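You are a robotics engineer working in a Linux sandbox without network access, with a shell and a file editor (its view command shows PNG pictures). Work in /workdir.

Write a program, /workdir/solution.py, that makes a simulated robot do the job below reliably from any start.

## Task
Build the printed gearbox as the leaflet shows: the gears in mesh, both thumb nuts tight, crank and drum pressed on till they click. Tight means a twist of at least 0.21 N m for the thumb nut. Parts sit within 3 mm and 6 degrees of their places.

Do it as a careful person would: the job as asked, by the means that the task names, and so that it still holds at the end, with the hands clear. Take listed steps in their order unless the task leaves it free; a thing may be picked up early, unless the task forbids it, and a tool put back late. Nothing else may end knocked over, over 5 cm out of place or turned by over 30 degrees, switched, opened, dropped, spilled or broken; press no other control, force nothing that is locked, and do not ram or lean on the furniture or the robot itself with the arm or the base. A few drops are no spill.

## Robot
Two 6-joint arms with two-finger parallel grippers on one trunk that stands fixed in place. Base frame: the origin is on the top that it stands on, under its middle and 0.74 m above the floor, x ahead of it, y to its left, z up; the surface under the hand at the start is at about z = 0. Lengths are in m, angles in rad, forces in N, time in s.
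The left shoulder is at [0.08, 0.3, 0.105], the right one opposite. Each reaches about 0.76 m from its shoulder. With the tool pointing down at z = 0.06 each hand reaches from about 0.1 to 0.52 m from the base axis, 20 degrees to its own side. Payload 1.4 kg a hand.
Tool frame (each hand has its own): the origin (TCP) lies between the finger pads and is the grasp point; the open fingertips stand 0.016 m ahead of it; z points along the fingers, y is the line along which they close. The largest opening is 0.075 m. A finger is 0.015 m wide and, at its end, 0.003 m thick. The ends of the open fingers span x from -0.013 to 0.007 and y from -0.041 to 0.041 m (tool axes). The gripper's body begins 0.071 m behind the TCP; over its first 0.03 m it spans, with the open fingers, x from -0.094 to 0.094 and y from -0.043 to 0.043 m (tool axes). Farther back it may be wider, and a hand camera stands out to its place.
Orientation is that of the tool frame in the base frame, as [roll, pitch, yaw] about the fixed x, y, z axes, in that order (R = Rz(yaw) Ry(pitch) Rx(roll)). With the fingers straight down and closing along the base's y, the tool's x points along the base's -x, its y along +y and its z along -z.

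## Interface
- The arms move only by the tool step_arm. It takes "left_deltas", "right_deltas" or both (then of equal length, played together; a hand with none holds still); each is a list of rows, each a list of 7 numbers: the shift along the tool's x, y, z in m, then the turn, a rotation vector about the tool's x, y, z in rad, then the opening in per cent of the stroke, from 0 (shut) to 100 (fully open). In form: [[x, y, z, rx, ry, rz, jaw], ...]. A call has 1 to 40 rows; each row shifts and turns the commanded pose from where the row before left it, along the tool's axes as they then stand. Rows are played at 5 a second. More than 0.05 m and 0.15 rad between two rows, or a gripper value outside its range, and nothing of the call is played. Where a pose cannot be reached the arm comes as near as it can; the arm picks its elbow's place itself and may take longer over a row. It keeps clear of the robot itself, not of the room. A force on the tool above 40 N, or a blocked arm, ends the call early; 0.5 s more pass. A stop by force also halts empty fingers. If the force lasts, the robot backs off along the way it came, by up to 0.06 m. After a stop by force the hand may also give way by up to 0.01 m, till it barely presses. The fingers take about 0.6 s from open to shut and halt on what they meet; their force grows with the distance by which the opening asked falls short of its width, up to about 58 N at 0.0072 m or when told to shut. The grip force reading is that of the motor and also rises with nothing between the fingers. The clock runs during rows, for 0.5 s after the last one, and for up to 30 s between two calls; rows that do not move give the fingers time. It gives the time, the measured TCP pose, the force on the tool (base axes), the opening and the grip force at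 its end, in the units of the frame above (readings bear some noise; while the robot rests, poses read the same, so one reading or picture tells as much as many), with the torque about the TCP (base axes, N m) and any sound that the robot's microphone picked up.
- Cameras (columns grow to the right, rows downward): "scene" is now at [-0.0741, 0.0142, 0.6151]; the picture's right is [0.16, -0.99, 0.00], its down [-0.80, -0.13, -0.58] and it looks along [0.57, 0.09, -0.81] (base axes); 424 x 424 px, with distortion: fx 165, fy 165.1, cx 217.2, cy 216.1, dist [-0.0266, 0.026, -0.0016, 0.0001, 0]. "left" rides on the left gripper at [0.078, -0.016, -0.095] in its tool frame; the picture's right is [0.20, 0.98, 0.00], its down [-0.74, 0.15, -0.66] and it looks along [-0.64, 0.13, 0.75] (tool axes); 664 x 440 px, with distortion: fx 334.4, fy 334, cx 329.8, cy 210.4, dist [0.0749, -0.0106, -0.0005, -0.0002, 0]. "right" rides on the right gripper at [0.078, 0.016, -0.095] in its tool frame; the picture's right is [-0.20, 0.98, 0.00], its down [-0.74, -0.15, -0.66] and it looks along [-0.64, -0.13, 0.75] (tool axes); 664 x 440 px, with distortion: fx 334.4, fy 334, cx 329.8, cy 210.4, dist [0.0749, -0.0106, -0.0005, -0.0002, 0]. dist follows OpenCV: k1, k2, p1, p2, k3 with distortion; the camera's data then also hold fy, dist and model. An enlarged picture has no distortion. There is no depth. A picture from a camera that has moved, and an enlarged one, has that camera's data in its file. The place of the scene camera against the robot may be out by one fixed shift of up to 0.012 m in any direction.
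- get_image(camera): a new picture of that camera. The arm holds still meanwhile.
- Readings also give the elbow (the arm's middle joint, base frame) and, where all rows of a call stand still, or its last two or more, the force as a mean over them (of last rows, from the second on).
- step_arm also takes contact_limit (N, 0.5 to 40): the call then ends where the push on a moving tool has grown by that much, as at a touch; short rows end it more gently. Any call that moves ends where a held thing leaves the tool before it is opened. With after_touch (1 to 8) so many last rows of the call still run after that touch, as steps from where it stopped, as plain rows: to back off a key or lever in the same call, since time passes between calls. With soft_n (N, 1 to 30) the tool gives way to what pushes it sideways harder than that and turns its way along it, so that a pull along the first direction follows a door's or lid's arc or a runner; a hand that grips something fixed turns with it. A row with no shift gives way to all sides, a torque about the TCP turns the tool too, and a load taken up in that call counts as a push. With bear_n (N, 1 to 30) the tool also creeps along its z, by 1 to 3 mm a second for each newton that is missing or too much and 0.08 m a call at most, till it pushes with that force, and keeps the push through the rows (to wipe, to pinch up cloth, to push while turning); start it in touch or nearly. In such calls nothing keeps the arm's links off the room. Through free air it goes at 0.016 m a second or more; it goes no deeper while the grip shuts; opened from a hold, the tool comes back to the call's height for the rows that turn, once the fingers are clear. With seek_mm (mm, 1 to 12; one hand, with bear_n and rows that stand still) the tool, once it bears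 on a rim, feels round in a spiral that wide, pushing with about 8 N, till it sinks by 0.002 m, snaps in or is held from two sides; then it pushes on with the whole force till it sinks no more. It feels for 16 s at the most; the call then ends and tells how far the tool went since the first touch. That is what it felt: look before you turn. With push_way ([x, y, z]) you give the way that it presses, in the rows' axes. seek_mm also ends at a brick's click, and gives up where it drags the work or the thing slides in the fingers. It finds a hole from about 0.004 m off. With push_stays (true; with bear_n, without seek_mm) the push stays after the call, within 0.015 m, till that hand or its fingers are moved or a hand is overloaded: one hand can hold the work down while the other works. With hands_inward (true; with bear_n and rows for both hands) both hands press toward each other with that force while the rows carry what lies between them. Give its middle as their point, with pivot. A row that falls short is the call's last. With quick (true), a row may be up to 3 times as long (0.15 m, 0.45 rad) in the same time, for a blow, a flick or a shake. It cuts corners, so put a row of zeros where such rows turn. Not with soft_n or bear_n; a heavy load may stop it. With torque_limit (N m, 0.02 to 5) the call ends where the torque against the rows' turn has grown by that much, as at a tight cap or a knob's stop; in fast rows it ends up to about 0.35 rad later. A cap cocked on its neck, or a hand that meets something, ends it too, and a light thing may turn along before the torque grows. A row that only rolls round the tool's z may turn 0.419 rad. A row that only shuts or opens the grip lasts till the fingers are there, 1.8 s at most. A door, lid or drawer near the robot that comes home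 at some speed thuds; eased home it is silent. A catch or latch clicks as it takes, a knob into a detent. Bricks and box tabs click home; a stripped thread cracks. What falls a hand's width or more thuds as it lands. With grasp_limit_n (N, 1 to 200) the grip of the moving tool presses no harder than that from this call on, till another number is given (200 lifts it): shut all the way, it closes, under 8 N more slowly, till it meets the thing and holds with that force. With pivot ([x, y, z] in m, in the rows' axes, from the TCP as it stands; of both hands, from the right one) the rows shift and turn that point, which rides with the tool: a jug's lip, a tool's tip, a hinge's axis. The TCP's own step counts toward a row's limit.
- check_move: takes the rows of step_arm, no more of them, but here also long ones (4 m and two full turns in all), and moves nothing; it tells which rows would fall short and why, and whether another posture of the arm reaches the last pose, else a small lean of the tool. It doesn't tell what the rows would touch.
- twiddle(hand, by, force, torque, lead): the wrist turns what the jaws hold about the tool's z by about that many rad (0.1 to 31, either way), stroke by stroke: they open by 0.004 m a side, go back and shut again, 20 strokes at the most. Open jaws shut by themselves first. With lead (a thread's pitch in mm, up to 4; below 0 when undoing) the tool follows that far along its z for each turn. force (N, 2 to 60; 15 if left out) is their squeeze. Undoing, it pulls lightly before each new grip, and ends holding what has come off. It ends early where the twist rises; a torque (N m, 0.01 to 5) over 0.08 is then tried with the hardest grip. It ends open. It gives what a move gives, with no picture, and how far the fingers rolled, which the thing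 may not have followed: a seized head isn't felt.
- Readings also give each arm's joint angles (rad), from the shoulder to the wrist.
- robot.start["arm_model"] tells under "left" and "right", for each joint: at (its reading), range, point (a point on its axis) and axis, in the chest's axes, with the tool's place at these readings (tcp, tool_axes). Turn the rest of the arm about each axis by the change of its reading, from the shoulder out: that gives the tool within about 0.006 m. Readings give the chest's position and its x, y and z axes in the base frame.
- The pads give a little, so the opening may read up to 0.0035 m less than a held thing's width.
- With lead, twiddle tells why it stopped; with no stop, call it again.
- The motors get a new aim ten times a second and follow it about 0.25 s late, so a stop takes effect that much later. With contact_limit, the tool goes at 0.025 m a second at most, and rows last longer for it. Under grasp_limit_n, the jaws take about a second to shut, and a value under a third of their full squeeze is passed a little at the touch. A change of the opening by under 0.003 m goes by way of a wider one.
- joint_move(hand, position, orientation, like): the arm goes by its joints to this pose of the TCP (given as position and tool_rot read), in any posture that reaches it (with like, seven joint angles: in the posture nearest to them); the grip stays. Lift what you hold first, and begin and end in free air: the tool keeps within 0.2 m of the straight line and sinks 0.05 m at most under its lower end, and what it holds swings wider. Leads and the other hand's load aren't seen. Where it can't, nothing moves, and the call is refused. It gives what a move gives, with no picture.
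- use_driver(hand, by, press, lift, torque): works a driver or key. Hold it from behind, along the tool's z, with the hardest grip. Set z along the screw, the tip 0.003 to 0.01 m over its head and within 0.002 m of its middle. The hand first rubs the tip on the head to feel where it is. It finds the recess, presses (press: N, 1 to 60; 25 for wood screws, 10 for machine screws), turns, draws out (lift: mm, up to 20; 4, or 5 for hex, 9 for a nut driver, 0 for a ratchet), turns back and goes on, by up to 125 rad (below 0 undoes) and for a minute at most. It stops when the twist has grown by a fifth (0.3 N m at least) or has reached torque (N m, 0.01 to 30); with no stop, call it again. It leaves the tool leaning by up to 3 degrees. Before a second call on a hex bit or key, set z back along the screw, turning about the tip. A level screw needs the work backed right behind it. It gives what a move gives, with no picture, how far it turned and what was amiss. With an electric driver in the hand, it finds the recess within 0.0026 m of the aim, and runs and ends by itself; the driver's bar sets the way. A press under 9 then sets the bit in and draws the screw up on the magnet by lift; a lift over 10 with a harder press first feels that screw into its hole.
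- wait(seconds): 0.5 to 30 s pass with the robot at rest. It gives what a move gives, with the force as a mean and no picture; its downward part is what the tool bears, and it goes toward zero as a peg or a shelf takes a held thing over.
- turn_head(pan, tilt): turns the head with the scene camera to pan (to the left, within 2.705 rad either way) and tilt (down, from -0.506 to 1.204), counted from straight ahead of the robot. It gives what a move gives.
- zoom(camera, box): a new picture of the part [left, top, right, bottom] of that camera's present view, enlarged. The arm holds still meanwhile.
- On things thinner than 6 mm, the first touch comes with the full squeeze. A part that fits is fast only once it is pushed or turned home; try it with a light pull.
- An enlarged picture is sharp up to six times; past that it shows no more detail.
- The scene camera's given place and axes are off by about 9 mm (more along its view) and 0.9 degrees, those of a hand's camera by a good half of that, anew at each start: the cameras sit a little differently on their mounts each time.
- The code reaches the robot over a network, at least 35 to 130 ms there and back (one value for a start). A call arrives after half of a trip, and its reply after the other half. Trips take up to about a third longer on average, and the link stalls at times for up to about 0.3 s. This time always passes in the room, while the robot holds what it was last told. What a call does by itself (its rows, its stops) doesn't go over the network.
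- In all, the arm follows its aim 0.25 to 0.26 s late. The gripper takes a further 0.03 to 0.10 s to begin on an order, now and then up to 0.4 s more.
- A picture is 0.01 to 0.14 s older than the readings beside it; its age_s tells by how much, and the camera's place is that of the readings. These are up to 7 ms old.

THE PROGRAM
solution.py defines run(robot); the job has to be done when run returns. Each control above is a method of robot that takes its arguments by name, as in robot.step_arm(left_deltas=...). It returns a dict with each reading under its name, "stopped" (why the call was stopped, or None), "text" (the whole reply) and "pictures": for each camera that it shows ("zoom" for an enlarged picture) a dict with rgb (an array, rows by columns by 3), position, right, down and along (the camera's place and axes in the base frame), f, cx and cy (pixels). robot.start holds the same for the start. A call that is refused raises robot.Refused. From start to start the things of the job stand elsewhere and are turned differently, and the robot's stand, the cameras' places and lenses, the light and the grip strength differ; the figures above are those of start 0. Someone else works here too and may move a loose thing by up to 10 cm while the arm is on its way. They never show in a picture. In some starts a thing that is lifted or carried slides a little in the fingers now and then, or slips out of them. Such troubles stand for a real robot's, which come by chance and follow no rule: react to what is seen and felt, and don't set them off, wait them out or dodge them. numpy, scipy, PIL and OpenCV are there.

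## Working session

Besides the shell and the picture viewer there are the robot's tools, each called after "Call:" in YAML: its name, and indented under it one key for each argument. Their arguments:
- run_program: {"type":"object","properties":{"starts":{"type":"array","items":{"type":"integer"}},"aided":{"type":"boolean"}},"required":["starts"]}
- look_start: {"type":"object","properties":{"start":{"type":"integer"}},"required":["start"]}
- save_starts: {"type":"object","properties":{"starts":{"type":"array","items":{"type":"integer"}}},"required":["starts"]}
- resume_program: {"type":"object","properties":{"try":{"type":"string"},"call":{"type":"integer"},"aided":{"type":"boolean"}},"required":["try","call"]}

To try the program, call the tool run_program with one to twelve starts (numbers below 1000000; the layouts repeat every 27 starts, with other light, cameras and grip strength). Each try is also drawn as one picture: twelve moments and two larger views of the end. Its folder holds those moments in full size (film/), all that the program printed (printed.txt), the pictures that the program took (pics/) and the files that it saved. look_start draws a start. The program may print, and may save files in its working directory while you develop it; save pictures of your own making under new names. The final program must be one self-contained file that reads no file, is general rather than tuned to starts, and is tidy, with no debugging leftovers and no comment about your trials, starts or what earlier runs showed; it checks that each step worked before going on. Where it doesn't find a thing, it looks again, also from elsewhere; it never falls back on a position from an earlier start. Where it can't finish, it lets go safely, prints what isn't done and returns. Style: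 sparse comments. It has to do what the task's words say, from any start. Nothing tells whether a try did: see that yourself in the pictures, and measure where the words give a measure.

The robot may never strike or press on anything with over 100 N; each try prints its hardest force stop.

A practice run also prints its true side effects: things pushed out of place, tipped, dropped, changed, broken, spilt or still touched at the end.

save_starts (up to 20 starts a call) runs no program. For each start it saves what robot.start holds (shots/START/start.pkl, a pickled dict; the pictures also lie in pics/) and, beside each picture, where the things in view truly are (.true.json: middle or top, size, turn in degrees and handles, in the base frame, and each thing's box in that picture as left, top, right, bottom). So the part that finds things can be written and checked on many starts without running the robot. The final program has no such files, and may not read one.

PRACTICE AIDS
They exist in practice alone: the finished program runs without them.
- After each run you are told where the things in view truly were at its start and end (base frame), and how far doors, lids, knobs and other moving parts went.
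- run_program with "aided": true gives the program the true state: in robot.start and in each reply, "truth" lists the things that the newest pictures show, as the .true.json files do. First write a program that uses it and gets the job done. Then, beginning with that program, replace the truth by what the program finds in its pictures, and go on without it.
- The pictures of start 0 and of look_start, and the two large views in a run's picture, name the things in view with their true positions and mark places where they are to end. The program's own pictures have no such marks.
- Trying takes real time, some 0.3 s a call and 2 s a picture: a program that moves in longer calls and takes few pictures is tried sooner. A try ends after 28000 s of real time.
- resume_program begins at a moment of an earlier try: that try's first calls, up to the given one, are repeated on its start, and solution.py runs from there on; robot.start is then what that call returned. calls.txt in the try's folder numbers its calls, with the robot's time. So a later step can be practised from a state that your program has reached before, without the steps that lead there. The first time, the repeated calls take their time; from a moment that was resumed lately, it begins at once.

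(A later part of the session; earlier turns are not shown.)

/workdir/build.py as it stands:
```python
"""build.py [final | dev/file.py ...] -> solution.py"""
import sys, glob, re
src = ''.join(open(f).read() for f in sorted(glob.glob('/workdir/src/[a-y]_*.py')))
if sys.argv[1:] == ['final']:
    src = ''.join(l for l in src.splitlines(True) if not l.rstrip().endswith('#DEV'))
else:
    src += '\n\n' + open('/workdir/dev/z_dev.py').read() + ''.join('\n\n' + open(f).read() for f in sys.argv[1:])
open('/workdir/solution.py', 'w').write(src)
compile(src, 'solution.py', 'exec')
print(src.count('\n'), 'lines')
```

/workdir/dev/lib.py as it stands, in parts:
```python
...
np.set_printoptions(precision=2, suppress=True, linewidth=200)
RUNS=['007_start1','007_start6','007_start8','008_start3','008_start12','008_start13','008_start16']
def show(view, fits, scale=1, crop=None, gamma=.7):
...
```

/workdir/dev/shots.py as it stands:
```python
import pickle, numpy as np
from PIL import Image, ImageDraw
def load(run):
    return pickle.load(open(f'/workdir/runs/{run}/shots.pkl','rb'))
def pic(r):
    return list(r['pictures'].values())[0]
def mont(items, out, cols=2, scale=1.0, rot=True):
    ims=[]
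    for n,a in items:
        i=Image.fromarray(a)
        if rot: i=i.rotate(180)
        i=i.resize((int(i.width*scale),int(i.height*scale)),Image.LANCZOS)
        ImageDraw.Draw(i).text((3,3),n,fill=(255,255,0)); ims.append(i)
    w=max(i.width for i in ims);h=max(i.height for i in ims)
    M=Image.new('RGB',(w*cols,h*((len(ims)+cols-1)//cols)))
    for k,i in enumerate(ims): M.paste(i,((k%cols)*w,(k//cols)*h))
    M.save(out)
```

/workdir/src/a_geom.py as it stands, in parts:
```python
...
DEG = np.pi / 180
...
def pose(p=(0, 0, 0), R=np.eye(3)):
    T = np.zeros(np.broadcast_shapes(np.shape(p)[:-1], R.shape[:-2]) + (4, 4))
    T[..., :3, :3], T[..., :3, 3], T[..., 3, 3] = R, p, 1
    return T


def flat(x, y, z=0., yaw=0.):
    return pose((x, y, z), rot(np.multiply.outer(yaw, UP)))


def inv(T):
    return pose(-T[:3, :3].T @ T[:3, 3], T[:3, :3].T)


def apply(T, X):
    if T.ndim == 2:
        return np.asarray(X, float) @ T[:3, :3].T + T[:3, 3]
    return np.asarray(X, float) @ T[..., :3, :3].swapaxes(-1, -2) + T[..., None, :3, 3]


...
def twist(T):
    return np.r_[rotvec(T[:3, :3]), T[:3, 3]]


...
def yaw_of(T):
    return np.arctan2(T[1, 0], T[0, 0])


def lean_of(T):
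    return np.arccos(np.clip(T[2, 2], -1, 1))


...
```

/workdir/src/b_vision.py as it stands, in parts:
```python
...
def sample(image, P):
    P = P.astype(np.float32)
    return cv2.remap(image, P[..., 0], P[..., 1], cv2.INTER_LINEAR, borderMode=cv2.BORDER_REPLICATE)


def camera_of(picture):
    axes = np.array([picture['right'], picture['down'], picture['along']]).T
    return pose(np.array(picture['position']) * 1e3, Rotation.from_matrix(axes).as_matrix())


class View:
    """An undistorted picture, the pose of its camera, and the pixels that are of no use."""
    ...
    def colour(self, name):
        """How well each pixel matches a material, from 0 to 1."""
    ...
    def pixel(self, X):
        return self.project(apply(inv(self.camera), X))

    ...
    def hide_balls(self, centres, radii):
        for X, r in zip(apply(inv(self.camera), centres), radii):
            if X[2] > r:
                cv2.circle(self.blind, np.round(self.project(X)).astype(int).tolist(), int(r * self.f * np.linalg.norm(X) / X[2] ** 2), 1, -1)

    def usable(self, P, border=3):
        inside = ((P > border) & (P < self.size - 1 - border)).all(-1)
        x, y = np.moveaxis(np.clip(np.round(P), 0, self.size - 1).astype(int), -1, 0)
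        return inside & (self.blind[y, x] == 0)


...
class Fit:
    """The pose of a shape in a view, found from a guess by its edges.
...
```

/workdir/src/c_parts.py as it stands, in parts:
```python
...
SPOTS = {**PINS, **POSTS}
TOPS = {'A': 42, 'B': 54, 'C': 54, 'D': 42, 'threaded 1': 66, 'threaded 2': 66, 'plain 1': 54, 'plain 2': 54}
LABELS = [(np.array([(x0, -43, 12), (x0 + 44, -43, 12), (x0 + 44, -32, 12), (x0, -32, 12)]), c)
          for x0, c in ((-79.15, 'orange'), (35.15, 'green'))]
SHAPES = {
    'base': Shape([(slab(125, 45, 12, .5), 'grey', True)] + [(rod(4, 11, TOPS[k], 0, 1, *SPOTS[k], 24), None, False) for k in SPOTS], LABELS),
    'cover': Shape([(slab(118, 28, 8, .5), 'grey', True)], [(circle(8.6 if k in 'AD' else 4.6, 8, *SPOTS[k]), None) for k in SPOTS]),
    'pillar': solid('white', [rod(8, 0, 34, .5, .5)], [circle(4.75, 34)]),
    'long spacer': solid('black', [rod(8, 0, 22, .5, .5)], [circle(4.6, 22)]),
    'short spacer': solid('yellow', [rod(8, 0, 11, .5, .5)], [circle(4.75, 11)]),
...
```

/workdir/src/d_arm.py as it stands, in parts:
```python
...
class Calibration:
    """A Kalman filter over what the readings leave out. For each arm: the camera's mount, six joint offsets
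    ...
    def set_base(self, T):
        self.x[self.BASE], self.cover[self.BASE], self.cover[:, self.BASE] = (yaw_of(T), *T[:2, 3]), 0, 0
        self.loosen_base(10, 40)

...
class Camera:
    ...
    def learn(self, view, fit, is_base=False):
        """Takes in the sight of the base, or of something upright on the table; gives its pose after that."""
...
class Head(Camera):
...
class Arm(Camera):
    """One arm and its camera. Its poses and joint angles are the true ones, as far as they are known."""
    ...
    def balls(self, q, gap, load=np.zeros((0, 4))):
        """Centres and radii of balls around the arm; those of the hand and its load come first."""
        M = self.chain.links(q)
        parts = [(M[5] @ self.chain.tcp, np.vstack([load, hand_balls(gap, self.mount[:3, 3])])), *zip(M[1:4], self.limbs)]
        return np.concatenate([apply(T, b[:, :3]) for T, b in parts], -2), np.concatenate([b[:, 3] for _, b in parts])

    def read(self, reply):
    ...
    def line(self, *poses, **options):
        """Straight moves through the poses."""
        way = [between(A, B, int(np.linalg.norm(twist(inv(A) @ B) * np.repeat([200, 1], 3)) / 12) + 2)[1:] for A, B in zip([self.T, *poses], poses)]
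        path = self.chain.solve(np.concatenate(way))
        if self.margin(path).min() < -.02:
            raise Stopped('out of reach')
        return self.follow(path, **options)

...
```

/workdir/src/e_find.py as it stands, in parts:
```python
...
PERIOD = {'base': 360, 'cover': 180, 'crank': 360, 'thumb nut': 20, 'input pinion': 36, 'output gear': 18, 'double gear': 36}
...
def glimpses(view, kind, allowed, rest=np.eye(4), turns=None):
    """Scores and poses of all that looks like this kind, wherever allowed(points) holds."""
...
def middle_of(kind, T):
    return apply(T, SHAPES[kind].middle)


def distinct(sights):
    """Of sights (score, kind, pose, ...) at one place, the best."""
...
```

Call:
run_program:
  starts: [0,1,2,3,4,5,13,16]
  aided: true

```text
start 0: the program ran to its end; ended at 9 s after 8 calls; force stops 0; side effects: none; picture: runs/011_start0/film.png
truly, at the start (base frame, m): gearbox base middle [0.308, 0.067, 0.033], turned -85.0 degrees; pillar middle [0.174, -0.022, 0.017], turned 95.0 degrees; pillar middle [0.492, -0.255, 0.017], turned 125.0 degrees; pillar middle [0.276, -0.111, 0.017], turned -2.0 degrees; pillar middle [0.343, -0.207, 0.017], turned 146.0 degrees; short spacer middle [0.208, -0.254, 0.006], turned 43.0 degrees; long spacer middle [0.387, -0.148, 0.011], turned 50.0 degrees; double gear middle [0.205, 0.237, 0.011], turned -8.0 degrees; double gear middle [0.098, 0.067, 0.011], turned 64.0 degrees; output gear middle [0.227, 0.329, 0.017], turned -158.0 degrees; gearbox cover middle [0.43, 0.08, 0.004], turned 81.0 degrees; thumb nut middle [0.568, -0.228, 0.007], turned 61.0 degrees; thumb nut middle [0.523, -0.107, 0.007], turned -130.0 degrees; crank middle [0.281, 0.263, 0.015],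 turned 4.0 degrees; winding drum middle [0.414, 0.249, 0.009], turned 68.0 degrees; burnt hot end middle [0.435, -0.365, 0.007], turned -90.0 degrees
truly, at the end (base frame, m): gearbox base middle [0.308, 0.067, 0.033], turned -85.0 degrees; pillar middle [0.174, -0.022, 0.017], turned 95.0 degrees; pillar middle [0.492, -0.255, 0.017], turned 125.0 degrees; pillar middle [0.276, -0.111, 0.017], turned -2.0 degrees; pillar middle [0.343, -0.207, 0.017], turned 146.0 degrees; short spacer middle [0.208, -0.254, 0.006], turned 43.0 degrees; long spacer middle [0.387, -0.148, 0.011], turned 50.0 degrees; double gear middle [0.205, 0.237, 0.011], turned -8.0 degrees; double gear middle [0.098, 0.067, 0.011], turned 64.0 degrees; input pinion middle [0.148, 0.334, 0.028], turned 12.0 degrees; output gear middle [0.227, 0.329, 0.017], turned -158.0 degrees; gearbox cover middle [0.43, 0.08, 0.004], turned 81.0 degrees; thumb nut middle [0.568, -0.228, 0.007], turned 61.0 degrees; thumb nut middle [0.523, -0.107, 0.007], turned -130.0 degrees; crank middle [0.281, 0.263, 0.015], turned 4.0 degrees; winding drum middle [0.414, 0.249, 0.009], turned 68.0 degrees

start 1: the program ran to its end; ended at 8 s after 8 calls; force stops 0; side effects: none; picture: runs/011_start1/film.png
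truly, at the start (base frame, m): gearbox base middle [0.332, 0.017, 0.033], turned -90.0 degrees; pillar middle [0.616, -0.148, 0.017], turned -19.0 degrees; pillar middle [0.242, -0.146, 0.017], turned -123.0 degrees; pillar middle [0.218, 0.081, 0.017], turned -164.0 degrees; pillar middle [0.415, -0.246, 0.017], turned -179.0 degrees; short spacer middle [0.197, 0.02, 0.006], turned -163.0 degrees; short spacer middle [0.199, -0.052, 0.006], turned -26.0 degrees; long spacer middle [0.257, -0.203, 0.011], turned 49.0 degrees; double gear middle [0.32, 0.286, 0.011], turned 116.0 degrees; double gear middle [0.444, 0.29, 0.011], turned -171.0 degrees; input pinion middle [0.338, 0.36, 0.028], turned 152.0 degrees; output gear middle [0.183, 0.315, 0.017], turned 73.0 degrees; gearbox cover middle [0.422, 0.062, 0.004], turned -90.0 degrees; thumb nut middle [0.535, -0.141, 0.007], turned -10.0 degrees; thumb nut middle [0.089, -0.14, 0.007], turned 108.0 degrees; crank middle [0.288, 0.205, 0.015], turned 140.0 degrees
truly, at the end (base frame, m): gearbox base middle [0.332, 0.017, 0.033], turned -90.0 degrees; pillar middle [0.616, -0.148, 0.017], turned -19.0 degrees; pillar middle [0.242, -0.146, 0.017], turned -123.0 degrees; pillar middle [0.218, 0.081, 0.017], turned -164.0 degrees; pillar middle [0.415, -0.246, 0.017], turned -179.0 degrees; short spacer middle [0.197, 0.02, 0.006], turned -163.0 degrees; short spacer middle [0.199, -0.052, 0.006], turned -26.0 degrees; long spacer middle [0.257, -0.203, 0.011], turned 49.0 degrees; double gear middle [0.32, 0.286, 0.011], turned 116.0 degrees; double gear middle [0.444, 0.29, 0.011], turned -171.0 degrees; input pinion middle [0.338, 0.36, 0.028], turned 152.0 degrees; output gear middle [0.183, 0.315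, 0.017], turned 73.0 degrees; gearbox cover middle [0.422, 0.062, 0.004], turned -90.0 degrees; thumb nut middle [0.535, -0.141, 0.007], turned -10.0 degrees; thumb nut middle [0.089, -0.14, 0.007], turned 108.0 degrees; crank middle [0.288, 0.205, 0.015], turned 140.0 degrees

start 2: the program ran to its end; ended at 8 s after 8 calls; force stops 0; side effects: none; picture: runs/011_start2/film.png
truly, at the start (base frame, m): gearbox base middle [0.333, 0.077, 0.033], turned -84.0 degrees; pillar middle [0.275, -0.078, 0.017], turned -20.0 degrees; pillar middle [0.399, -0.097, 0.017], turned -90.0 degrees; pillar middle [0.397, -0.182, 0.017], turned 123.0 degrees; pillar middle [0.467, -0.264, 0.017], turned -180.0 degrees; short spacer middle [0.202, -0.248, 0.006], turned 162.0 degrees; short spacer middle [0.079, -0.067, 0.006], turned -113.0 degrees; long spacer middle [0.34, -0.253, 0.011], turned -157.0 degrees; double gear middle [0.225, 0.373, 0.011], turned -79.0 degrees; double gear middle [0.443, 0.387, 0.011], turned 58.0 degrees; input pinion middle [0.492, 0.199, 0.028], turned -80.0 degrees; output gear middle [0.194, 0.102, 0.017], turned 0.0 degrees; gearbox cover middle [0.469, 0.0, 0.004], turned -87.0 degrees; thumb nut middle [0.237, -0.159, 0.007], turned 132.0 degrees; thumb nut middle [0.328, -0.151, 0.007], turned -124.0 degrees; crank middle [0.384, 0.257, 0.015], turned 121.0 degrees
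truly, at the end (base frame, m): gearbox base middle [0.333, 0.077, 0.033], turned -84.0 degrees; pillar middle [0.275, -0.078, 0.017], turned -20.0 degrees; pillar middle [0.399, -0.097, 0.017], turned -90.0 degrees; pillar middle [0.397, -0.182, 0.017], turned 123.0 degrees; pillar middle [0.467, -0.264, 0.017], turned -180.0 degrees; short spacer middle [0.202, -0.248, 0.006], turned 162.0 degrees; short spacer middle [0.079, -0.067, 0.006], turned -113.0 degrees; long spacer middle [0.34, -0.253, 0.011], turned -157.0 degrees; double gear middle [0.225, 0.373, 0.011], turned -79.0 degrees; double gear middle [0.443, 0.387, 0.011], turned 58.0 degrees; input pinion middle [0.492, 0.199, 0.028], turned -80.0 degrees; output gear middle [0.194, 0.102, 0.017], turned 0.0 degrees; gearbox cover middle [0.469, 0.0, 0.004], turned -87.0 degrees; thumb nut middle [0.237, -0.159, 0.007], turned 132.0 degrees; thumb nut middle [0.328, -0.151, 0.007], turned -124.0 degrees; crank middle [0.384, 0.257, 0.015], turned 121.0 degrees

start 3: the program ran to its end; ended at 8 s after 8 calls; force stops 0; side effects: none; picture: runs/011_start3/film.png
truly, at the start (base frame, m): gearbox base middle [0.308, 0.159, 0.033], turned -98.0 degrees; pillar middle [0.32, -0.175, 0.017], turned -85.0 degrees; pillar middle [0.149, 0.27, 0.017], turned 113.0 degrees; pillar middle [0.244, -0.015, 0.017], turned 67.0 degrees; pillar middle [0.504, 0.141, 0.017], turned -30.0 degrees; short spacer middle [0.517, -0.156, 0.006], turned 152.0 degrees; long spacer middle [0.497, 0.219, 0.011], turned -109.0 degrees; double gear middle [0.244, 0.359, 0.011], turned 67.0 degrees; input pinion middle [0.319, 0.376, 0.028], turned 147.0 degrees; output gear middle [0.396, 0.449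, 0.017], turned -91.0 degrees; gearbox cover middle [0.43, 0.135, 0.004], turned -90.0 degrees; thumb nut middle [0.289, -0.019, 0.007], turned 41.0 degrees; thumb nut middle [0.184, 0.051, 0.007], turned 39.0 degrees; crank middle [0.495, 0.307, 0.015], turned 109.0 degrees; winding drum middle [0.433, 0.375, 0.009], turned 92.0 degrees; burnt hot end middle [0.435, -0.265, 0.007], turned -90.0 degrees
truly, at the end (base frame, m): gearbox base middle [0.308, 0.159, 0.033], turned -98.0 degrees; pillar middle [0.32, -0.175, 0.017], turned -85.0 degrees; pillar middle [0.149, 0.27, 0.017], turned 113.0 degrees; pillar middle [0.244, -0.015, 0.017], turned 67.0 degrees; pillar middle [0.504, 0.141, 0.017], turned -30.0 degrees; long spacer middle [0.497, 0.219, 0.011], turned -109.0 degrees; double gear middle [0.286, 0.492, 0.011], turned -96.0 degrees; double gear middle [0.244, 0.359, 0.011], turned 67.0 degrees; input pinion middle [0.319, 0.376, 0.028], turned 147.0 degrees; output gear middle [0.396, 0.449, 0.017], turned -91.0 degrees; gearbox cover middle [0.43, 0.135, 0.004], turned -90.0 degrees; thumb nut middle [0.289, -0.019, 0.007], turned 41.0 degrees; thumb nut middle [0.184, 0.051, 0.007], turned 39.0 degrees; crank middle [0.495, 0.307, 0.015], turned 109.0 degrees; winding drum middle [0.433, 0.375, 0.009], turned 92.0 degrees; print head stand middle [0.315, -0.375, 0.026], turned -90.0 degrees

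start 4: the program ran to its end; ended at 8 s after 8 calls; force stops 0; side effects: none; picture: runs/011_start4/film.png
truly, at the start (base frame, m): gearbox base middle [0.328, 0.04, 0.033], turned -84.0 degrees; pillar middle [0.478, -0.211, 0.017], turned 126.0 degrees; pillar middle [0.154, -0.032, 0.017], turned -119.0 degrees; pillar middle [0.067, -0.083, 0.017], turned 66.0 degrees; pillar middle [0.124, -0.196, 0.017], turned 93.0 degrees; long spacer middle [0.304, -0.125, 0.011], turned 65.0 degrees; double gear middle [0.211, -0.013, 0.011], turned -94.0 degrees; double gear middle [0.271, 0.346, 0.011], turned -170.0 degrees; input pinion middle [0.224, 0.162, 0.028], turned -36.0 degrees; output gear middle [0.324, 0.261, 0.017], turned -92.0 degrees; gearbox cover middle [0.459, 0.09, 0.004], turned -87.0 degrees; thumb nut middle [0.149, 0.012, 0.007], turned -96.0 degrees; thumb nut middle [0.365, -0.174, 0.007], turned -129.0 degrees; crank middle [0.193, 0.075, 0.015], turned -104.0 degrees; winding drum middle [0.436, 0.263, 0.009], turned 24.0 degrees; burnt hot end middle [0.435, -0.365, 0.007], turned -90.0 degrees
truly, at the end (base frame, m): gearbox base middle [0.328, 0.04, 0.033], turned -84.0 degrees; pillar middle [0.478, -0.211, 0.017], turned 126.0 degrees; pillar middle [0.154, -0.032, 0.017], turned -119.0 degrees; pillar middle [0.067, -0.083, 0.017], turned 66.0 degrees; pillar middle [0.124, -0.196, 0.017], turned 93.0 degrees; long spacer middle [0.304, -0.125, 0.011], turned 65.0 degrees; double gear middle [0.211, -0.013, 0.011], turned -94.0 degrees; double gear middle [0.271, 0.346, 0.011], turned -170.0 degrees; input pinion middle [0.224, 0.162, 0.028], turned -36.0 degrees; output gear middle [0.324,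 0.261, 0.017], turned -92.0 degrees; gearbox cover middle [0.459, 0.09, 0.004], turned -87.0 degrees; thumb nut middle [0.149, 0.012, 0.007], turned -96.0 degrees; thumb nut middle [0.365, -0.174, 0.007], turned -129.0 degrees; crank middle [0.193, 0.075, 0.015], turned -104.0 degrees; winding drum middle [0.436, 0.263, 0.009], turned 24.0 degrees; new hot end middle [0.305, -0.33, 0.007], turned -90.0 degrees

start 5: the program ran to its end; ended at 9 s after 8 calls; force stops 0; side effects: none; picture: runs/011_start5/film.png
truly, at the start (base frame, m): gearbox base middle [0.286, 0.081, 0.033], turned -88.0 degrees; pillar middle [0.479, -0.109, 0.017], turned -140.0 degrees; pillar middle [0.251, -0.148, 0.017], turned 178.0 degrees; pillar middle [0.434, -0.12, 0.017], turned 170.0 degrees; pillar middle [0.12, -0.046, 0.017], turned 57.0 degrees; short spacer middle [0.399, -0.204, 0.006], turned -74.0 degrees; double gear middle [0.382, 0.448, 0.011], turned -175.0 degrees; double gear middle [0.122, 0.081, 0.011], turned 145.0 degrees; output gear middle [0.366, 0.346, 0.017], turned 25.0 degrees; gearbox cover middle [0.409, 0.12, 0.004], turned -77.0 degrees; thumb nut middle [0.502, -0.067, 0.007], turned 86.0 degrees; thumb nut middle [0.082, -0.113, 0.007], turned 166.0 degrees; winding drum middle [0.445, 0.327, 0.009], turned 35.0 degrees; burnt hot end middle [0.385, -0.315, 0.007], turned -90.0 degrees; cooling fan middle [0.395, -0.4, 0.005], turned -90.0 degrees; new hot end middle [0.255, -0.28, 0.007], turned -90.0 degrees
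truly, at the end (base frame, m): gearbox base middle [0.286, 0.081, 0.033], turned -88.0 degrees; pillar middle [0.479, -0.109, 0.017], turned -140.0 degrees; pillar middle [0.251, -0.148, 0.017], turned 178.0 degrees; pillar middle [0.434, -0.12, 0.017], turned 170.0 degrees; pillar middle [0.12, -0.046, 0.017], turned 57.0 degrees; double gear middle [0.382, 0.448, 0.011], turned -175.0 degrees; double gear middle [0.122, 0.081, 0.011], turned 145.0 degrees; input pinion middle [0.178, 0.354, 0.028], turned -179.0 degrees; output gear middle [0.366, 0.346, 0.017], turned 25.0 degrees; gearbox cover middle [0.409, 0.12, 0.004], turned -77.0 degrees; thumb nut middle [0.502, -0.067, 0.007], turned 86.0 degrees; thumb nut middle [0.082, -0.113, 0.007], turned 166.0 degrees; crank middle [0.226, 0.418, 0.015], turned -132.0 degrees; winding drum middle [0.445, 0.327, 0.009], turned 35.0 degrees; new hot end middle [0.255, -0.28, 0.007], turned -90.0 degrees; print head stand middle [0.265, -0.425, 0.026], turned -90.0 degrees

start 13: the program ran to its end; ended at 8 s after 8 calls; force stops 0; side effects: none; picture: runs/011_start13/film.png
truly, at the start (base frame, m): gearbox base middle [0.201, 0.166, 0.033], turned -90.0 degrees; pillar middle [0.343, 0.033, 0.017], turned -118.0 degrees; pillar middle [0.281, -0.039, 0.017], turned -115.0 degrees; pillar middle [0.108, 0.111, 0.017], turned 6.0 degrees; pillar middle [0.37, 0.125, 0.017], turned -7.0 degrees; short spacer middle [0.092, -0.024, 0.006], turned -173.0 degrees; short spacer middle [0.185, -0.071, 0.006], turned 167.0 degrees; long spacer middle [0.397, 0.088, 0.011], turned -67.0 degrees; input pinion middle [-0.021, 0.303, 0.028], turned 4.0 degrees; output gear middle [0.001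, 0.16, 0.017], turned -135.0 degrees; gearbox cover middle [0.309, 0.187, 0.004], turned -94.0 degrees; thumb nut middle [0.315, -0.092, 0.007], turned 57.0 degrees; thumb nut middle [0.455, 0.008, 0.007], turned -10.0 degrees; crank middle [0.385, 0.434, 0.015], turned 82.0 degrees; winding drum middle [0.343, 0.366, 0.009], turned 24.0 degrees; gearbox leaflet middle [0.529, 0.288, 0.133], turned -91.0 degrees
truly, at the end (base frame, m): gearbox base middle [0.201, 0.166, 0.033], turned -90.0 degrees; pillar middle [0.343, 0.033, 0.017], turned -118.0 degrees; pillar middle [0.281, -0.039, 0.017], turned -115.0 degrees; pillar middle [0.108, 0.111, 0.017], turned 6.0 degrees; pillar middle [0.37, 0.125, 0.017], turned -7.0 degrees; short spacer middle [0.092, -0.024, 0.006], turned -173.0 degrees; short spacer middle [0.185, -0.071, 0.006], turned 167.0 degrees; long spacer middle [0.397, 0.088, 0.011], turned -67.0 degrees; double gear middle [0.165, 0.403, 0.011], turned -112.0 degrees; double gear middle [0.265, 0.476, 0.011], turned 50.0 degrees; input pinion middle [-0.021, 0.303, 0.028], turned 4.0 degrees; output gear middle [0.001, 0.16, 0.017], turned -135.0 degrees; gearbox cover middle [0.309, 0.187, 0.004], turned -94.0 degrees; thumb nut middle [0.315, -0.092, 0.007], turned 57.0 degrees; thumb nut middle [0.455, 0.008, 0.007], turned -10.0 degrees; crank middle [0.385, 0.434, 0.015], turned 82.0 degrees

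start 16: the program ran to its end; ended at 8 s after 8 calls; force stops 0; side effects: none; picture: runs/011_start16/film.png
truly, at the start (base frame, m): gearbox base middle [0.338, 0.229, 0.033], turned -91.0 degrees; pillar middle [0.19, 0.199, 0.017], turned -113.0 degrees; pillar middle [0.43, 0.016, 0.017], turned -116.0 degrees; pillar middle [0.302, 0.061, 0.017], turned -129.0 degrees; pillar middle [0.258, 0.109, 0.017], turned 92.0 degrees; short spacer middle [0.351, 0.057, 0.006], turned -107.0 degrees; short spacer middle [0.072, 0.034, 0.006], turned -128.0 degrees; long spacer middle [0.178, 0.243, 0.011], turned -27.0 degrees; double gear middle [0.394, 0.542, 0.011], turned -35.0 degrees; input pinion middle [0.496, 0.208, 0.028], turned 111.0 degrees; output gear middle [0.332, 0.419, 0.017], turned -12.0 degrees; gearbox cover middle [0.43, 0.235, 0.004], turned -90.0 degrees; thumb nut middle [0.344, -0.01, 0.007], turned -24.0 degrees; thumb nut middle [0.496, 0.113, 0.007], turned 51.0 degrees; crank middle [0.153, 0.594, 0.015], turned -58.0 degrees; winding drum middle [0.483, 0.466, 0.009], turned -176.0 degrees
truly, at the end (base frame, m): gearbox base middle [0.338, 0.229, 0.033], turned -91.0 degrees; pillar middle [0.19, 0.199, 0.017], turned -113.0 degrees; pillar middle [0.43, 0.016, 0.017], turned -116.0 degrees; pillar middle [0.302, 0.061, 0.017], turned -129.0 degrees; pillar middle [0.258, 0.109, 0.017], turned 92.0 degrees; short spacer middle [0.351, 0.057, 0.006], turned -107.0 degrees; short spacer middle [0.072, 0.034, 0.006], turned -128.0 degrees; long spacer middle [0.178, 0.243, 0.011], turned -27.0 degrees; double gear middle [0.394, 0.542, 0.011], turned -35.0 degrees; double gear middle [0.237, 0.428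, 0.011], turned 9.0 degrees; input pinion middle [0.496, 0.208, 0.028], turned 111.0 degrees; output gear middle [0.332, 0.419, 0.017], turned -12.0 degrees; gearbox cover middle [0.43, 0.235, 0.004], turned -90.0 degrees; thumb nut middle [0.344, -0.01, 0.007], turned -24.0 degrees; thumb nut middle [0.496, 0.113, 0.007], turned 51.0 degrees; crank middle [0.153, 0.594, 0.015], turned -58.0 degrees
```

```bash
cd /workdir && cat >> dev/lib.py <<'E'
def raw(run, n):
    r = pickle.load(open(f'/workdir/runs/{run}/raw/{n:03d}.pkl', 'rb')); p = r['pictures']; p['rgb'] = cv2.imdecode(p['rgb'], 1); r['pictures'] = {'zoom': p}; return r
E
cat > /tmp/t.py <<'E'
import sys; sys.path.insert(0,'/workdir/dev')
from lib import *
items=[]
for s in (0,1,2,3,4,5,13,16):
    r=raw(f'011_start{s}',3); v=View(pic(r)); print(v.size, v.f, v.table)
    xs,ys=np.meshgrid(np.arange(900,-150,-3.),np.arange(800,-600,-3.),indexing='ij')
    P=v.pixel(np.stack([xs,ys,0*xs],-1))
    im=sample(v.rgb,P); t=sample(v.colour('table'),P)
    im[...,0]=np.where(t>.5,255,im[...,0])
    for k in range(-6,10):
        im[np.abs(xs-k*100)<1.6]//=2; im[np.abs(ys-k*100)<1.6]//=2
    items.append((str(s),im))
mont(items,'/workdir/pics/a.png',4,.9,rot=False)
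E
python3 /tmp/t.py; cat runs/011_start0/log.txt
```

```text
[424 424] 168.9 [ 0.05 -0.21]
[424 424] 215.1 [ 0.12 -0.2 ]
[424 424] 198.8 [ 0.08 -0.26]
[424 424] 171.5 [ 0.11 -0.21]
[424 424] 169.0 [ 0.08 -0.2 ]
[424 424] 168.8 [ 0.08 -0.28]
[424 424] 173.3 [ 0.14 -0.27]
[424 424] 220.0 [ 0.1  -0.24]
[1 4s] left (280.4 301.2 395.0 yaw 178.4 lean 111.6) [  0.3 -35.7  85.1  62.1  90.7  -0.5]
[2 8s] right (281.2 -302.4 395.0 yaw -178.6 lean 111.9) [  0.2 -35.2  84.7  62.5  91.   -0.5]
```

View /workdir/pics/a.png

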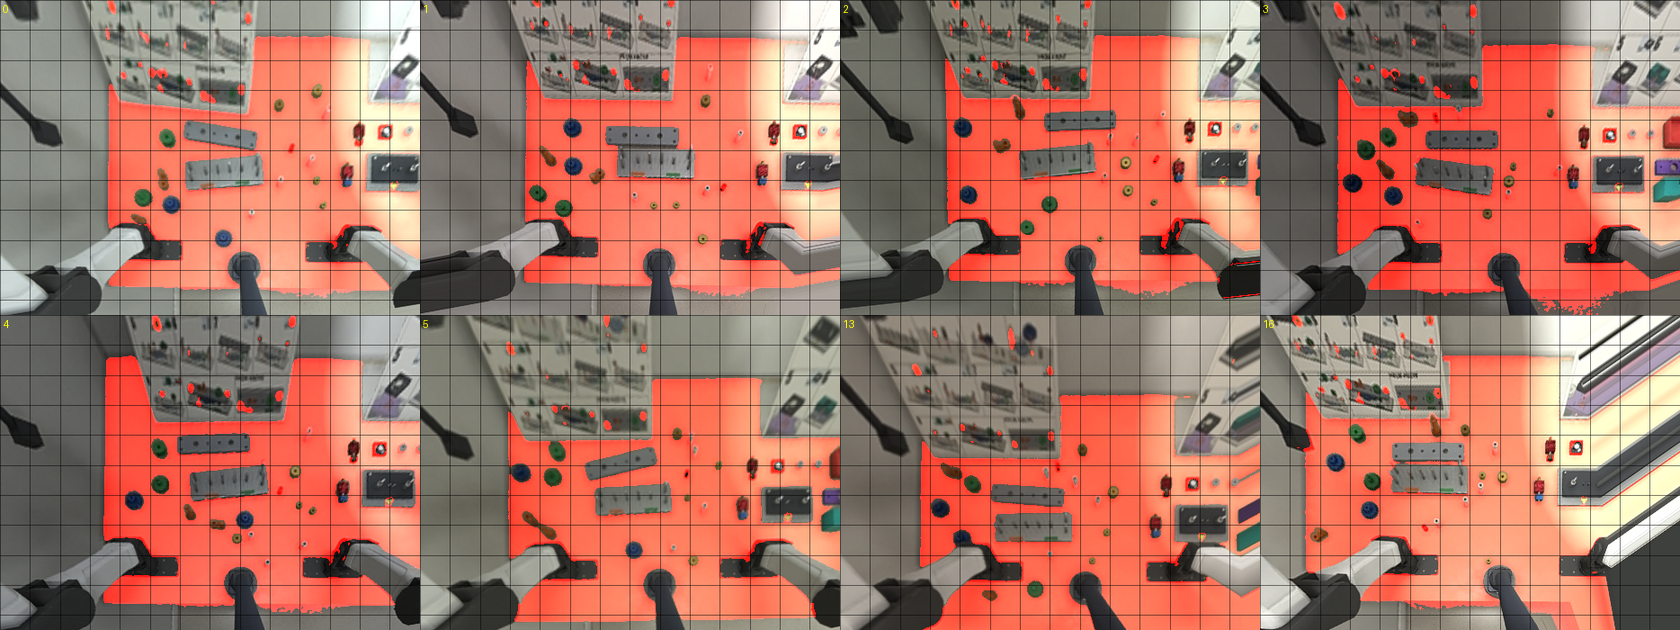

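```bash
cd /workdir
cat >> src/e_find.py <<'E'


def locate(view, kind, T, sigma, reach=2.5, shape=None):
    """The best fit near T, tried at several turns of a toothed part; reach is in mm."""
    spins = {'double gear': 6, 'input pinion': 3, 'output gear': 3, 'thumb nut': 2}.get(kind, 1) if sigma[2] > 5 else 1
    reach = max(6., reach * view.f / max(apply(inv(view.camera), middle_of(kind, T))[2], 50))
    guesses = [T @ flat(0, 0, 0, k / spins * PERIOD.get(kind, 0) * DEG) for k in range(spins)]
    return max((Fit(view, shape or SHAPES[kind], guess, sigma, reach) for guess in guesses), key=lambda fit: fit.count)


def upright(T):
    return flat(*T[:3, 3], yaw_of(T))


def label_score(view, T):
    """How well the base's two labels show their colours where T puts them."""
    seen = []
    for corners, colour in LABELS:
        P = view.pixel(apply(T, np.linspace(corners[[0, 3]].mean(0), corners[1:3].mean(0), 12)[1:-1]))
        seen += list(sample(view.colour(colour), P[None])[0][view.usable(P)])
    return np.mean(seen) if len(seen) > 4 else np.nan


def find_plates(view, allowed):
    """Fits of the base and of the cover in a view from afar."""
    found = {'base': [], 'cover': []}
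    for kind, fits in found.items():
        for _, _, T in distinct([(score, kind, T) for score, T in glimpses(view, kind, allowed) if score > .45]):
            turns = (0, np.pi) if kind == 'base' else (0,)
            fits += [locate(view, kind, T @ flat(0, 0, 0, turn), (1.2, 1.2, 4, 10, 10, 10), 12) for turn in turns]
    return ([fit for fit in found['base'] if fit.share > .5 and label_score(view, fit.T) > .4],
            [fit for fit in found['cover'] if fit.share > .7 and fit.support > .3])
E
cat > src/f_room.py <<'E'


# Upright cylinders around each part: offset along its x, radius, height.
COLUMNS = {'pillar': [(0, 8, 34)], 'long spacer': [(0, 8, 22)], 'short spacer': [(0, 8, 11)], 'thumb nut': [(0, 14, 14)],
           'winding drum': [(0, 20, 18)], 'crank': [(0, 11, 12), (16, 7, 8), (28, 7, 30)],
           'input pinion': [(0, 15, 10), (0, 8, 44.5), (0, 4.8, 56)], 'double gear': [(0, 27.4, 10), (0, 15, 22)],
           'output gear': [(0, 27.4, 10), (0, 8, 22.2), (0, 4.8, 34)]}


def block(T, half_x, half_y, radius, top, bottom=-1e3, slope=0.):
    """An obstacle: a rounded box that may lean toward its x."""
    return (*T[:2, 3], yaw_of(T), half_x, half_y, radius, top, bottom, slope)


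def blocks_of(kind, T, margin=0.):
    if kind == 'base':
        return [block(T, 125, 45, margin, 12)] + [block(T @ flat(*SPOTS[k]), 0, 0, 4 + margin, TOPS[k]) for k in SPOTS]
    if kind == 'cover':
        return [block(T, 118, 28, margin, T[2, 3] + 8)]
    if lean_of(T) > 20 * DEG:
        return [block(pose(middle_of(kind, T)), 0, 0, SHAPES[kind].radius + margin, apply(T, SHAPES[kind].vertices)[:, 2].max())]
    return [block(T @ flat(x, 0), 0, 0, r + margin, T[2, 3] + top) for x, r, top in COLUMNS[kind]]


def clearance(blocks, centres, radii):
    """The least distance from the blocks of each set of balls."""
    blocks, flock = np.array(blocks, np.float32), centres.reshape(-1, 3)
    low, high = flock.min(0), flock.max(0)
    apart = np.linalg.norm(blocks[:, :2] - np.clip(blocks[:, :2], low[:2], high[:2]), axis=1) - blocks[:, 3:6].sum(1)
    x, y, yaw, half_x, half_y, radius, top, bottom, slope = blocks[(apart < 90) & (blocks[:, 6] > low[2] - 90)].T
    X, Y, Z = np.moveaxis(centres.astype(np.float32), -1, 0)[..., None]
    u, v = (X - x) * np.cos(yaw) + (Y - y) * np.sin(yaw) - slope * Z, (Y - y) * np.cos(yaw) - (X - x) * np.sin(yaw)
    side = np.hypot(np.maximum(np.abs(u) - half_x, 0), np.maximum(np.abs(v) - half_y, 0)) - radius
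    above = np.maximum(Z - top, bottom - Z)
    distance = np.where((side > 0) & (above > 0), np.hypot(side, above), np.maximum(side, above))
    return (distance.min(-1, initial=90) - radii).min(-1)


def edge_line(along, out):
    """The line out = a + b * along that most of the points lie on, and which of them do."""
    slopes = np.linspace(-.2, .2, 81)
    offsets = out - slopes[:, None] * along
    votes = (np.abs(offsets[:, :, None] - offsets[:, None]) < 4).sum(2) - 20 * np.abs(slopes)[:, None]
    k, i = np.unravel_index(votes.argmax(), votes.shape)
    on = np.abs(offsets[k] - offsets[k, i]) < 7
    return np.median(offsets[k, on]), slopes[k], on


class Room:
    """The table as the scene camera shows it, the walls, and the leaflet that leans at the back."""
    CELL, CORNER = 4., np.array([-160., -520.])

    def __init__(self, views):
        xs, ys = (self.CORNER[k] + self.CELL * np.arange(n) for k, n in enumerate((280, 340)))
        grid = np.stack([*np.meshgrid(xs, ys, indexing='ij'), np.zeros((len(xs), len(ys)))], -1)
        bare, self.seen = np.zeros((2, *grid.shape[:2]), bool)
        for view in sorted(views, key=lambda v: v.f):
            P = view.pixel(grid)
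            bare = np.where(view.usable(P), sample(view.colour('table'), P) > .5, bare)
            self.seen |= view.usable(P)
        bare = cv2.morphologyEx(bare.astype(np.uint8), cv2.MORPH_OPEN, np.ones((3, 3)))
        labels = cv2.connectedComponents(bare, connectivity=4)[1]
        sizes = np.bincount(labels.ravel(), bare.ravel())
        self.bare = (sizes > .15 * sizes.max())[labels]
        self.space = cv2.distanceTransform(self.bare.astype(np.uint8), cv2.DIST_L2, 3) * self.CELL

        rows = (xs > 100) & self.bare.any(1)
        a, b, _ = edge_line(xs[rows], np.where(self.bare, ys, -1e3).max(1)[rows] + self.CELL / 2)
        self.walls = [block(flat(0, a, 0, np.arctan(b)) @ flat(0, 500), 2e3, 500, 0, 2e3)]
        columns = (ys > -330) & (ys < a + b * 500 - 15) & self.bare.any(0)
        ys, depth = ys[columns], np.where(self.bare.T, xs, -1e3).max(1)[columns] + self.CELL / 2
        far = depth > np.percentile(depth, 92) - 40
        a, b, _ = edge_line(ys[far], depth[far])
        self.walls.append(block(flat(a, 0, 0, -np.arctan(b)) @ flat(500, 0), 500, 2e3, 0, 2e3))
        near = depth < a + b * ys - 40
        if near.sum() > 25:
            a, b, on = edge_line(ys[near], depth[near])
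            self.walls.append(block(flat(a, 0, 0, -np.arctan(b)) @ flat(100, ys[near][on].min() + 215), 100, 230, 0, 280, slope=.42))

    def allowed(self, points):
        """Which of the points lie where a part could."""
        inside = clearance(self.walls, points[:, None] * (1, 1, 0), 0) > 0 if len(points) else True
        return inside & (points[:, 0] > -110) & (points[:, 1] > -380) & (np.hypot(points[:, 0] - 20, points[:, 1]) > 45)
E
cat > dev/t3.py <<'E'
from lib import *
class FakeRobot:
    def __init__(s,start): s.start=start
def survey_views(s):
    run=f'011_start{s}'; st=pickle.load(open(f'/workdir/runs/{run}/keep/000_start.pkl','rb')); cal=Calibration(); rb=FakeRobot(st)
    arms=[Arm(rb,h,cal) for h in('left','right')]; head=Head(rb,cal); views=[]; truth={}
    for n in range(3,9):
        r=raw(run,n); v=View(pic(r), *([views[0].table] if views else []))
        for a in arms:
            a.read(r); C,R=a.balls(a.q,75); v.hide_balls(C,R+10)
        views.append(v)
        for t in r['truth']+st['truth']: truth[t['name'],tuple(t['centre'])]=t
    head.mount=views[0].camera
    return rb,cal,arms,head,views,list(truth.values())
if __name__=='__main__':
  items=[]
  for s in (0,1,2,3,4,5,13,16):
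    rb,cal,arms,head,views,truth=survey_views(s); t0=time.time()
    room=Room(views); t1=time.time()
    B,Cv=[],[]
    for v in views[1:]:
        b,c=find_plates(v,room.allowed); B+=[(f,v) for f in b]; Cv+=[(f,v) for f in c]
    print(s,'room %.1f plates %.1f'%(t1-t0,time.time()-t1),[np.array(w[:3])*(1,1,1/DEG) for w in room.walls],[(t['centre'],t['yaw']) for t in truth if t['name'] in('gearbox base','gearbox cover','gearbox leaflet')])
    for n,L in (('base',B),('cover',Cv)): print('   ',n,['%d,%d,%d y%.0f sh%.2f su%.2f n%d'%(*f.T[:3,3],yaw_of(f.T)/DEG,f.share,f.support,f.count) for f,v in L])
    f,v=max(B,key=lambda x:x[0].count); cal.set_base(f.T); head.learn(v,f,True)
    for v in views: v.camera=head.camera
    room=Room(views); t0=time.time()
    sights=[(sc,k,T) for v in views[1:] for k in COLUMNS for sc,T in glimpses(v,k,room.allowed)]
    D=distinct(sights); tr=[t for t in truth if t['name'] in SHAPES]; used=set(); line=[]
    for t in tr:
        c=np.array(t['centre'])*1e3; d=[np.hypot(*(middle_of(k,T)-c)[:2]) for s_,k,T in D]; i=int(np.argmin(d))
        if d[i]<32: used.add(i); line.append('%s%s %.2f/%d'%(t['name'][:4],'' if D[i][1]==t['name'] else '=>'+D[i][1].upper(),D[i][0],d[i]))
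        else: line.append('MISSED %s %s'%(t['name'],c[:2]))
    print('    %.1fs'%(time.time()-t0),' | '.join(line)); print('    extra:',['%s %.2f %d,%d'%(k,s_,*T[:2,3]) for i,(s_,k,T) in enumerate(D) if i not in used and s_>.45])
E
cd dev && python3 t3.py
```

```text
Traceback (most recent call last):
  File "/workdir/dev/t3.py", line 18, in <module>
    rb,cal,arms,head,views,truth=survey_views(s); t0=time.time()
                                 ~~~~~~~~~~~~^^^
  File "/workdir/dev/t3.py", line 10, in survey_views
    a.read(r); C,R=a.balls(a.q,75); v.hide_balls(C,R+10)
    ~~~~~~^^^
  File "/workdir/src/d_arm.py", line 126, in read
    self.reading = pose(get('position') * 1e3, Rotation.from_euler('xyz', get('tool_rot')).as_matrix())
                        ~~~^^^^^^^^^^^^
  File "/workdir/src/d_arm.py", line 125, in <lambda>
    get = lambda name: np.array(reply[f'{self.name}_{name}'])
                                ~~~~~^^^^^^^^^^^^^^^^^^^^^^^
KeyError: 'left_position'
```

```bash
cd /workdir/dev && python3 - <<'E'
from lib import *
r=raw('011_start0',4); print({k:(v if k not in('pictures','truth') else 0) for k,v in r.items()}); print({k:v for k,v in pic(r).items() if k!='rgb'})
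S=load('008_start3'); st=S[0][1]
for n,r in S[:40]:
    if n in('base','part','wide'):
        M=inv(r['T'])@camera_of(pic(r)); print(n, 'left_position' in r, np.round(twist(M)*np.repeat([57.3,1],3),2).tolist())
class F: start=st
print(np.round(twist(Arm(F,'left',Calibration()).mount)*np.repeat([57.3,1],3),2).tolist())
E
```

```text
{'stopped': None, 'text': '4.41 times; it has an f, cx and cy of its own', '4.41 times; it has an f, cx and cy of its own': '', 'truth': 0, 'pictures': 0}
{'position': array([-0.07,  0.01,  0.62]), 'right': array([ 0.16, -0.99,  0.  ]), 'down': array([-0.8 , -0.13, -0.58]), 'along': array([ 0.57,  0.09, -0.81]), 'f': 727.6, 'cx': 256.1, 'cy': 168.0, 'age_s': 0.101}
base False [-34.39, -27.99, 74.79, 77.69, -16.16, -95.55]
base False [-34.41, -27.96, 74.67, 77.54, -16.46, -95.84]
base False [-34.36, -27.95, 74.66, 77.61, -16.27, -96.06]
base False [-34.32, -27.96, 74.71, 77.32, -16.43, -96.01]
base False [-34.3, -27.95, 74.76, 77.53, -15.87, -95.94]
base False [-34.36, -27.89, 74.82, 77.73, -15.94, -96.11]
base False [-34.32, -27.95, 74.71, 77.59, -16.2, -96.05]
base False [-34.41, -27.98, 74.76, 77.74, -15.93, -95.79]
base False [-34.36, -27.86, 74.74, 77.63, -16.02, -96.2]
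base False [-34.39, -27.93, 74.73, 77.84, -16.44, -96.15]
base False [-34.33, -27.97, 74.68, 77.71, -16.14, -96.11]
base False [-34.34, -27.98, 74.74, 77.52, -16.18, -96.26]
base False [-34.35, -27.96, 74.7, 77.65, -16.32, -96.16]
wide False [-34.41, -28.01, 74.67, 77.62, -15.84, -95.93]
part False [-34.5, -28.12, 74.64, 77.5, -16.07, -95.35]
wide False [-34.48, -27.97, 74.71, 77.65, -16.49, -96.13]
part False [-34.56, -28.11, 74.66, 77.12, -16.71, -96.03]
wide False [-34.4, -27.89, 74.7, 77.17, -16.06, -95.88]
part False [-34.45, -27.92, 74.69, 77.1, -16.01, -95.77]
wide False [-34.41, -27.97, 74.67, 77.85, -16.15, -95.96]
part False [-34.45, -28.0, 74.66, 77.73, -16.14, -95.87]
wide False [-34.4, -28.0, 74.71, 77.55, -16.44, -96.23]
part False [-34.41, -28.05, 74.69, 77.41, -16.44, -96.13]
wide False [-34.33, -27.98, 74.7, 77.67, -16.31, -95.86]
part False [-34.33, -27.99, 74.7, 77.67, -16.31, -95.86]
wide False [-34.32, -27.95, 74.74, 77.46, -16.15, -95.97]
wide False [-34.31, -28.03, 74.71, 77.58, -16.26, -95.82]
part False [-34.34, -28.05, 74.71, 77.55, -16.17, -95.72]
wide False [-34.53, -27.95, 74.72, 76.99, -16.03, -95.56]
part False [-34.58, -27.98, 74.72, 76.84, -15.93, -95.43]
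[-34.38, -27.95, 74.76, 77.99, -16.19, -95.98]
```

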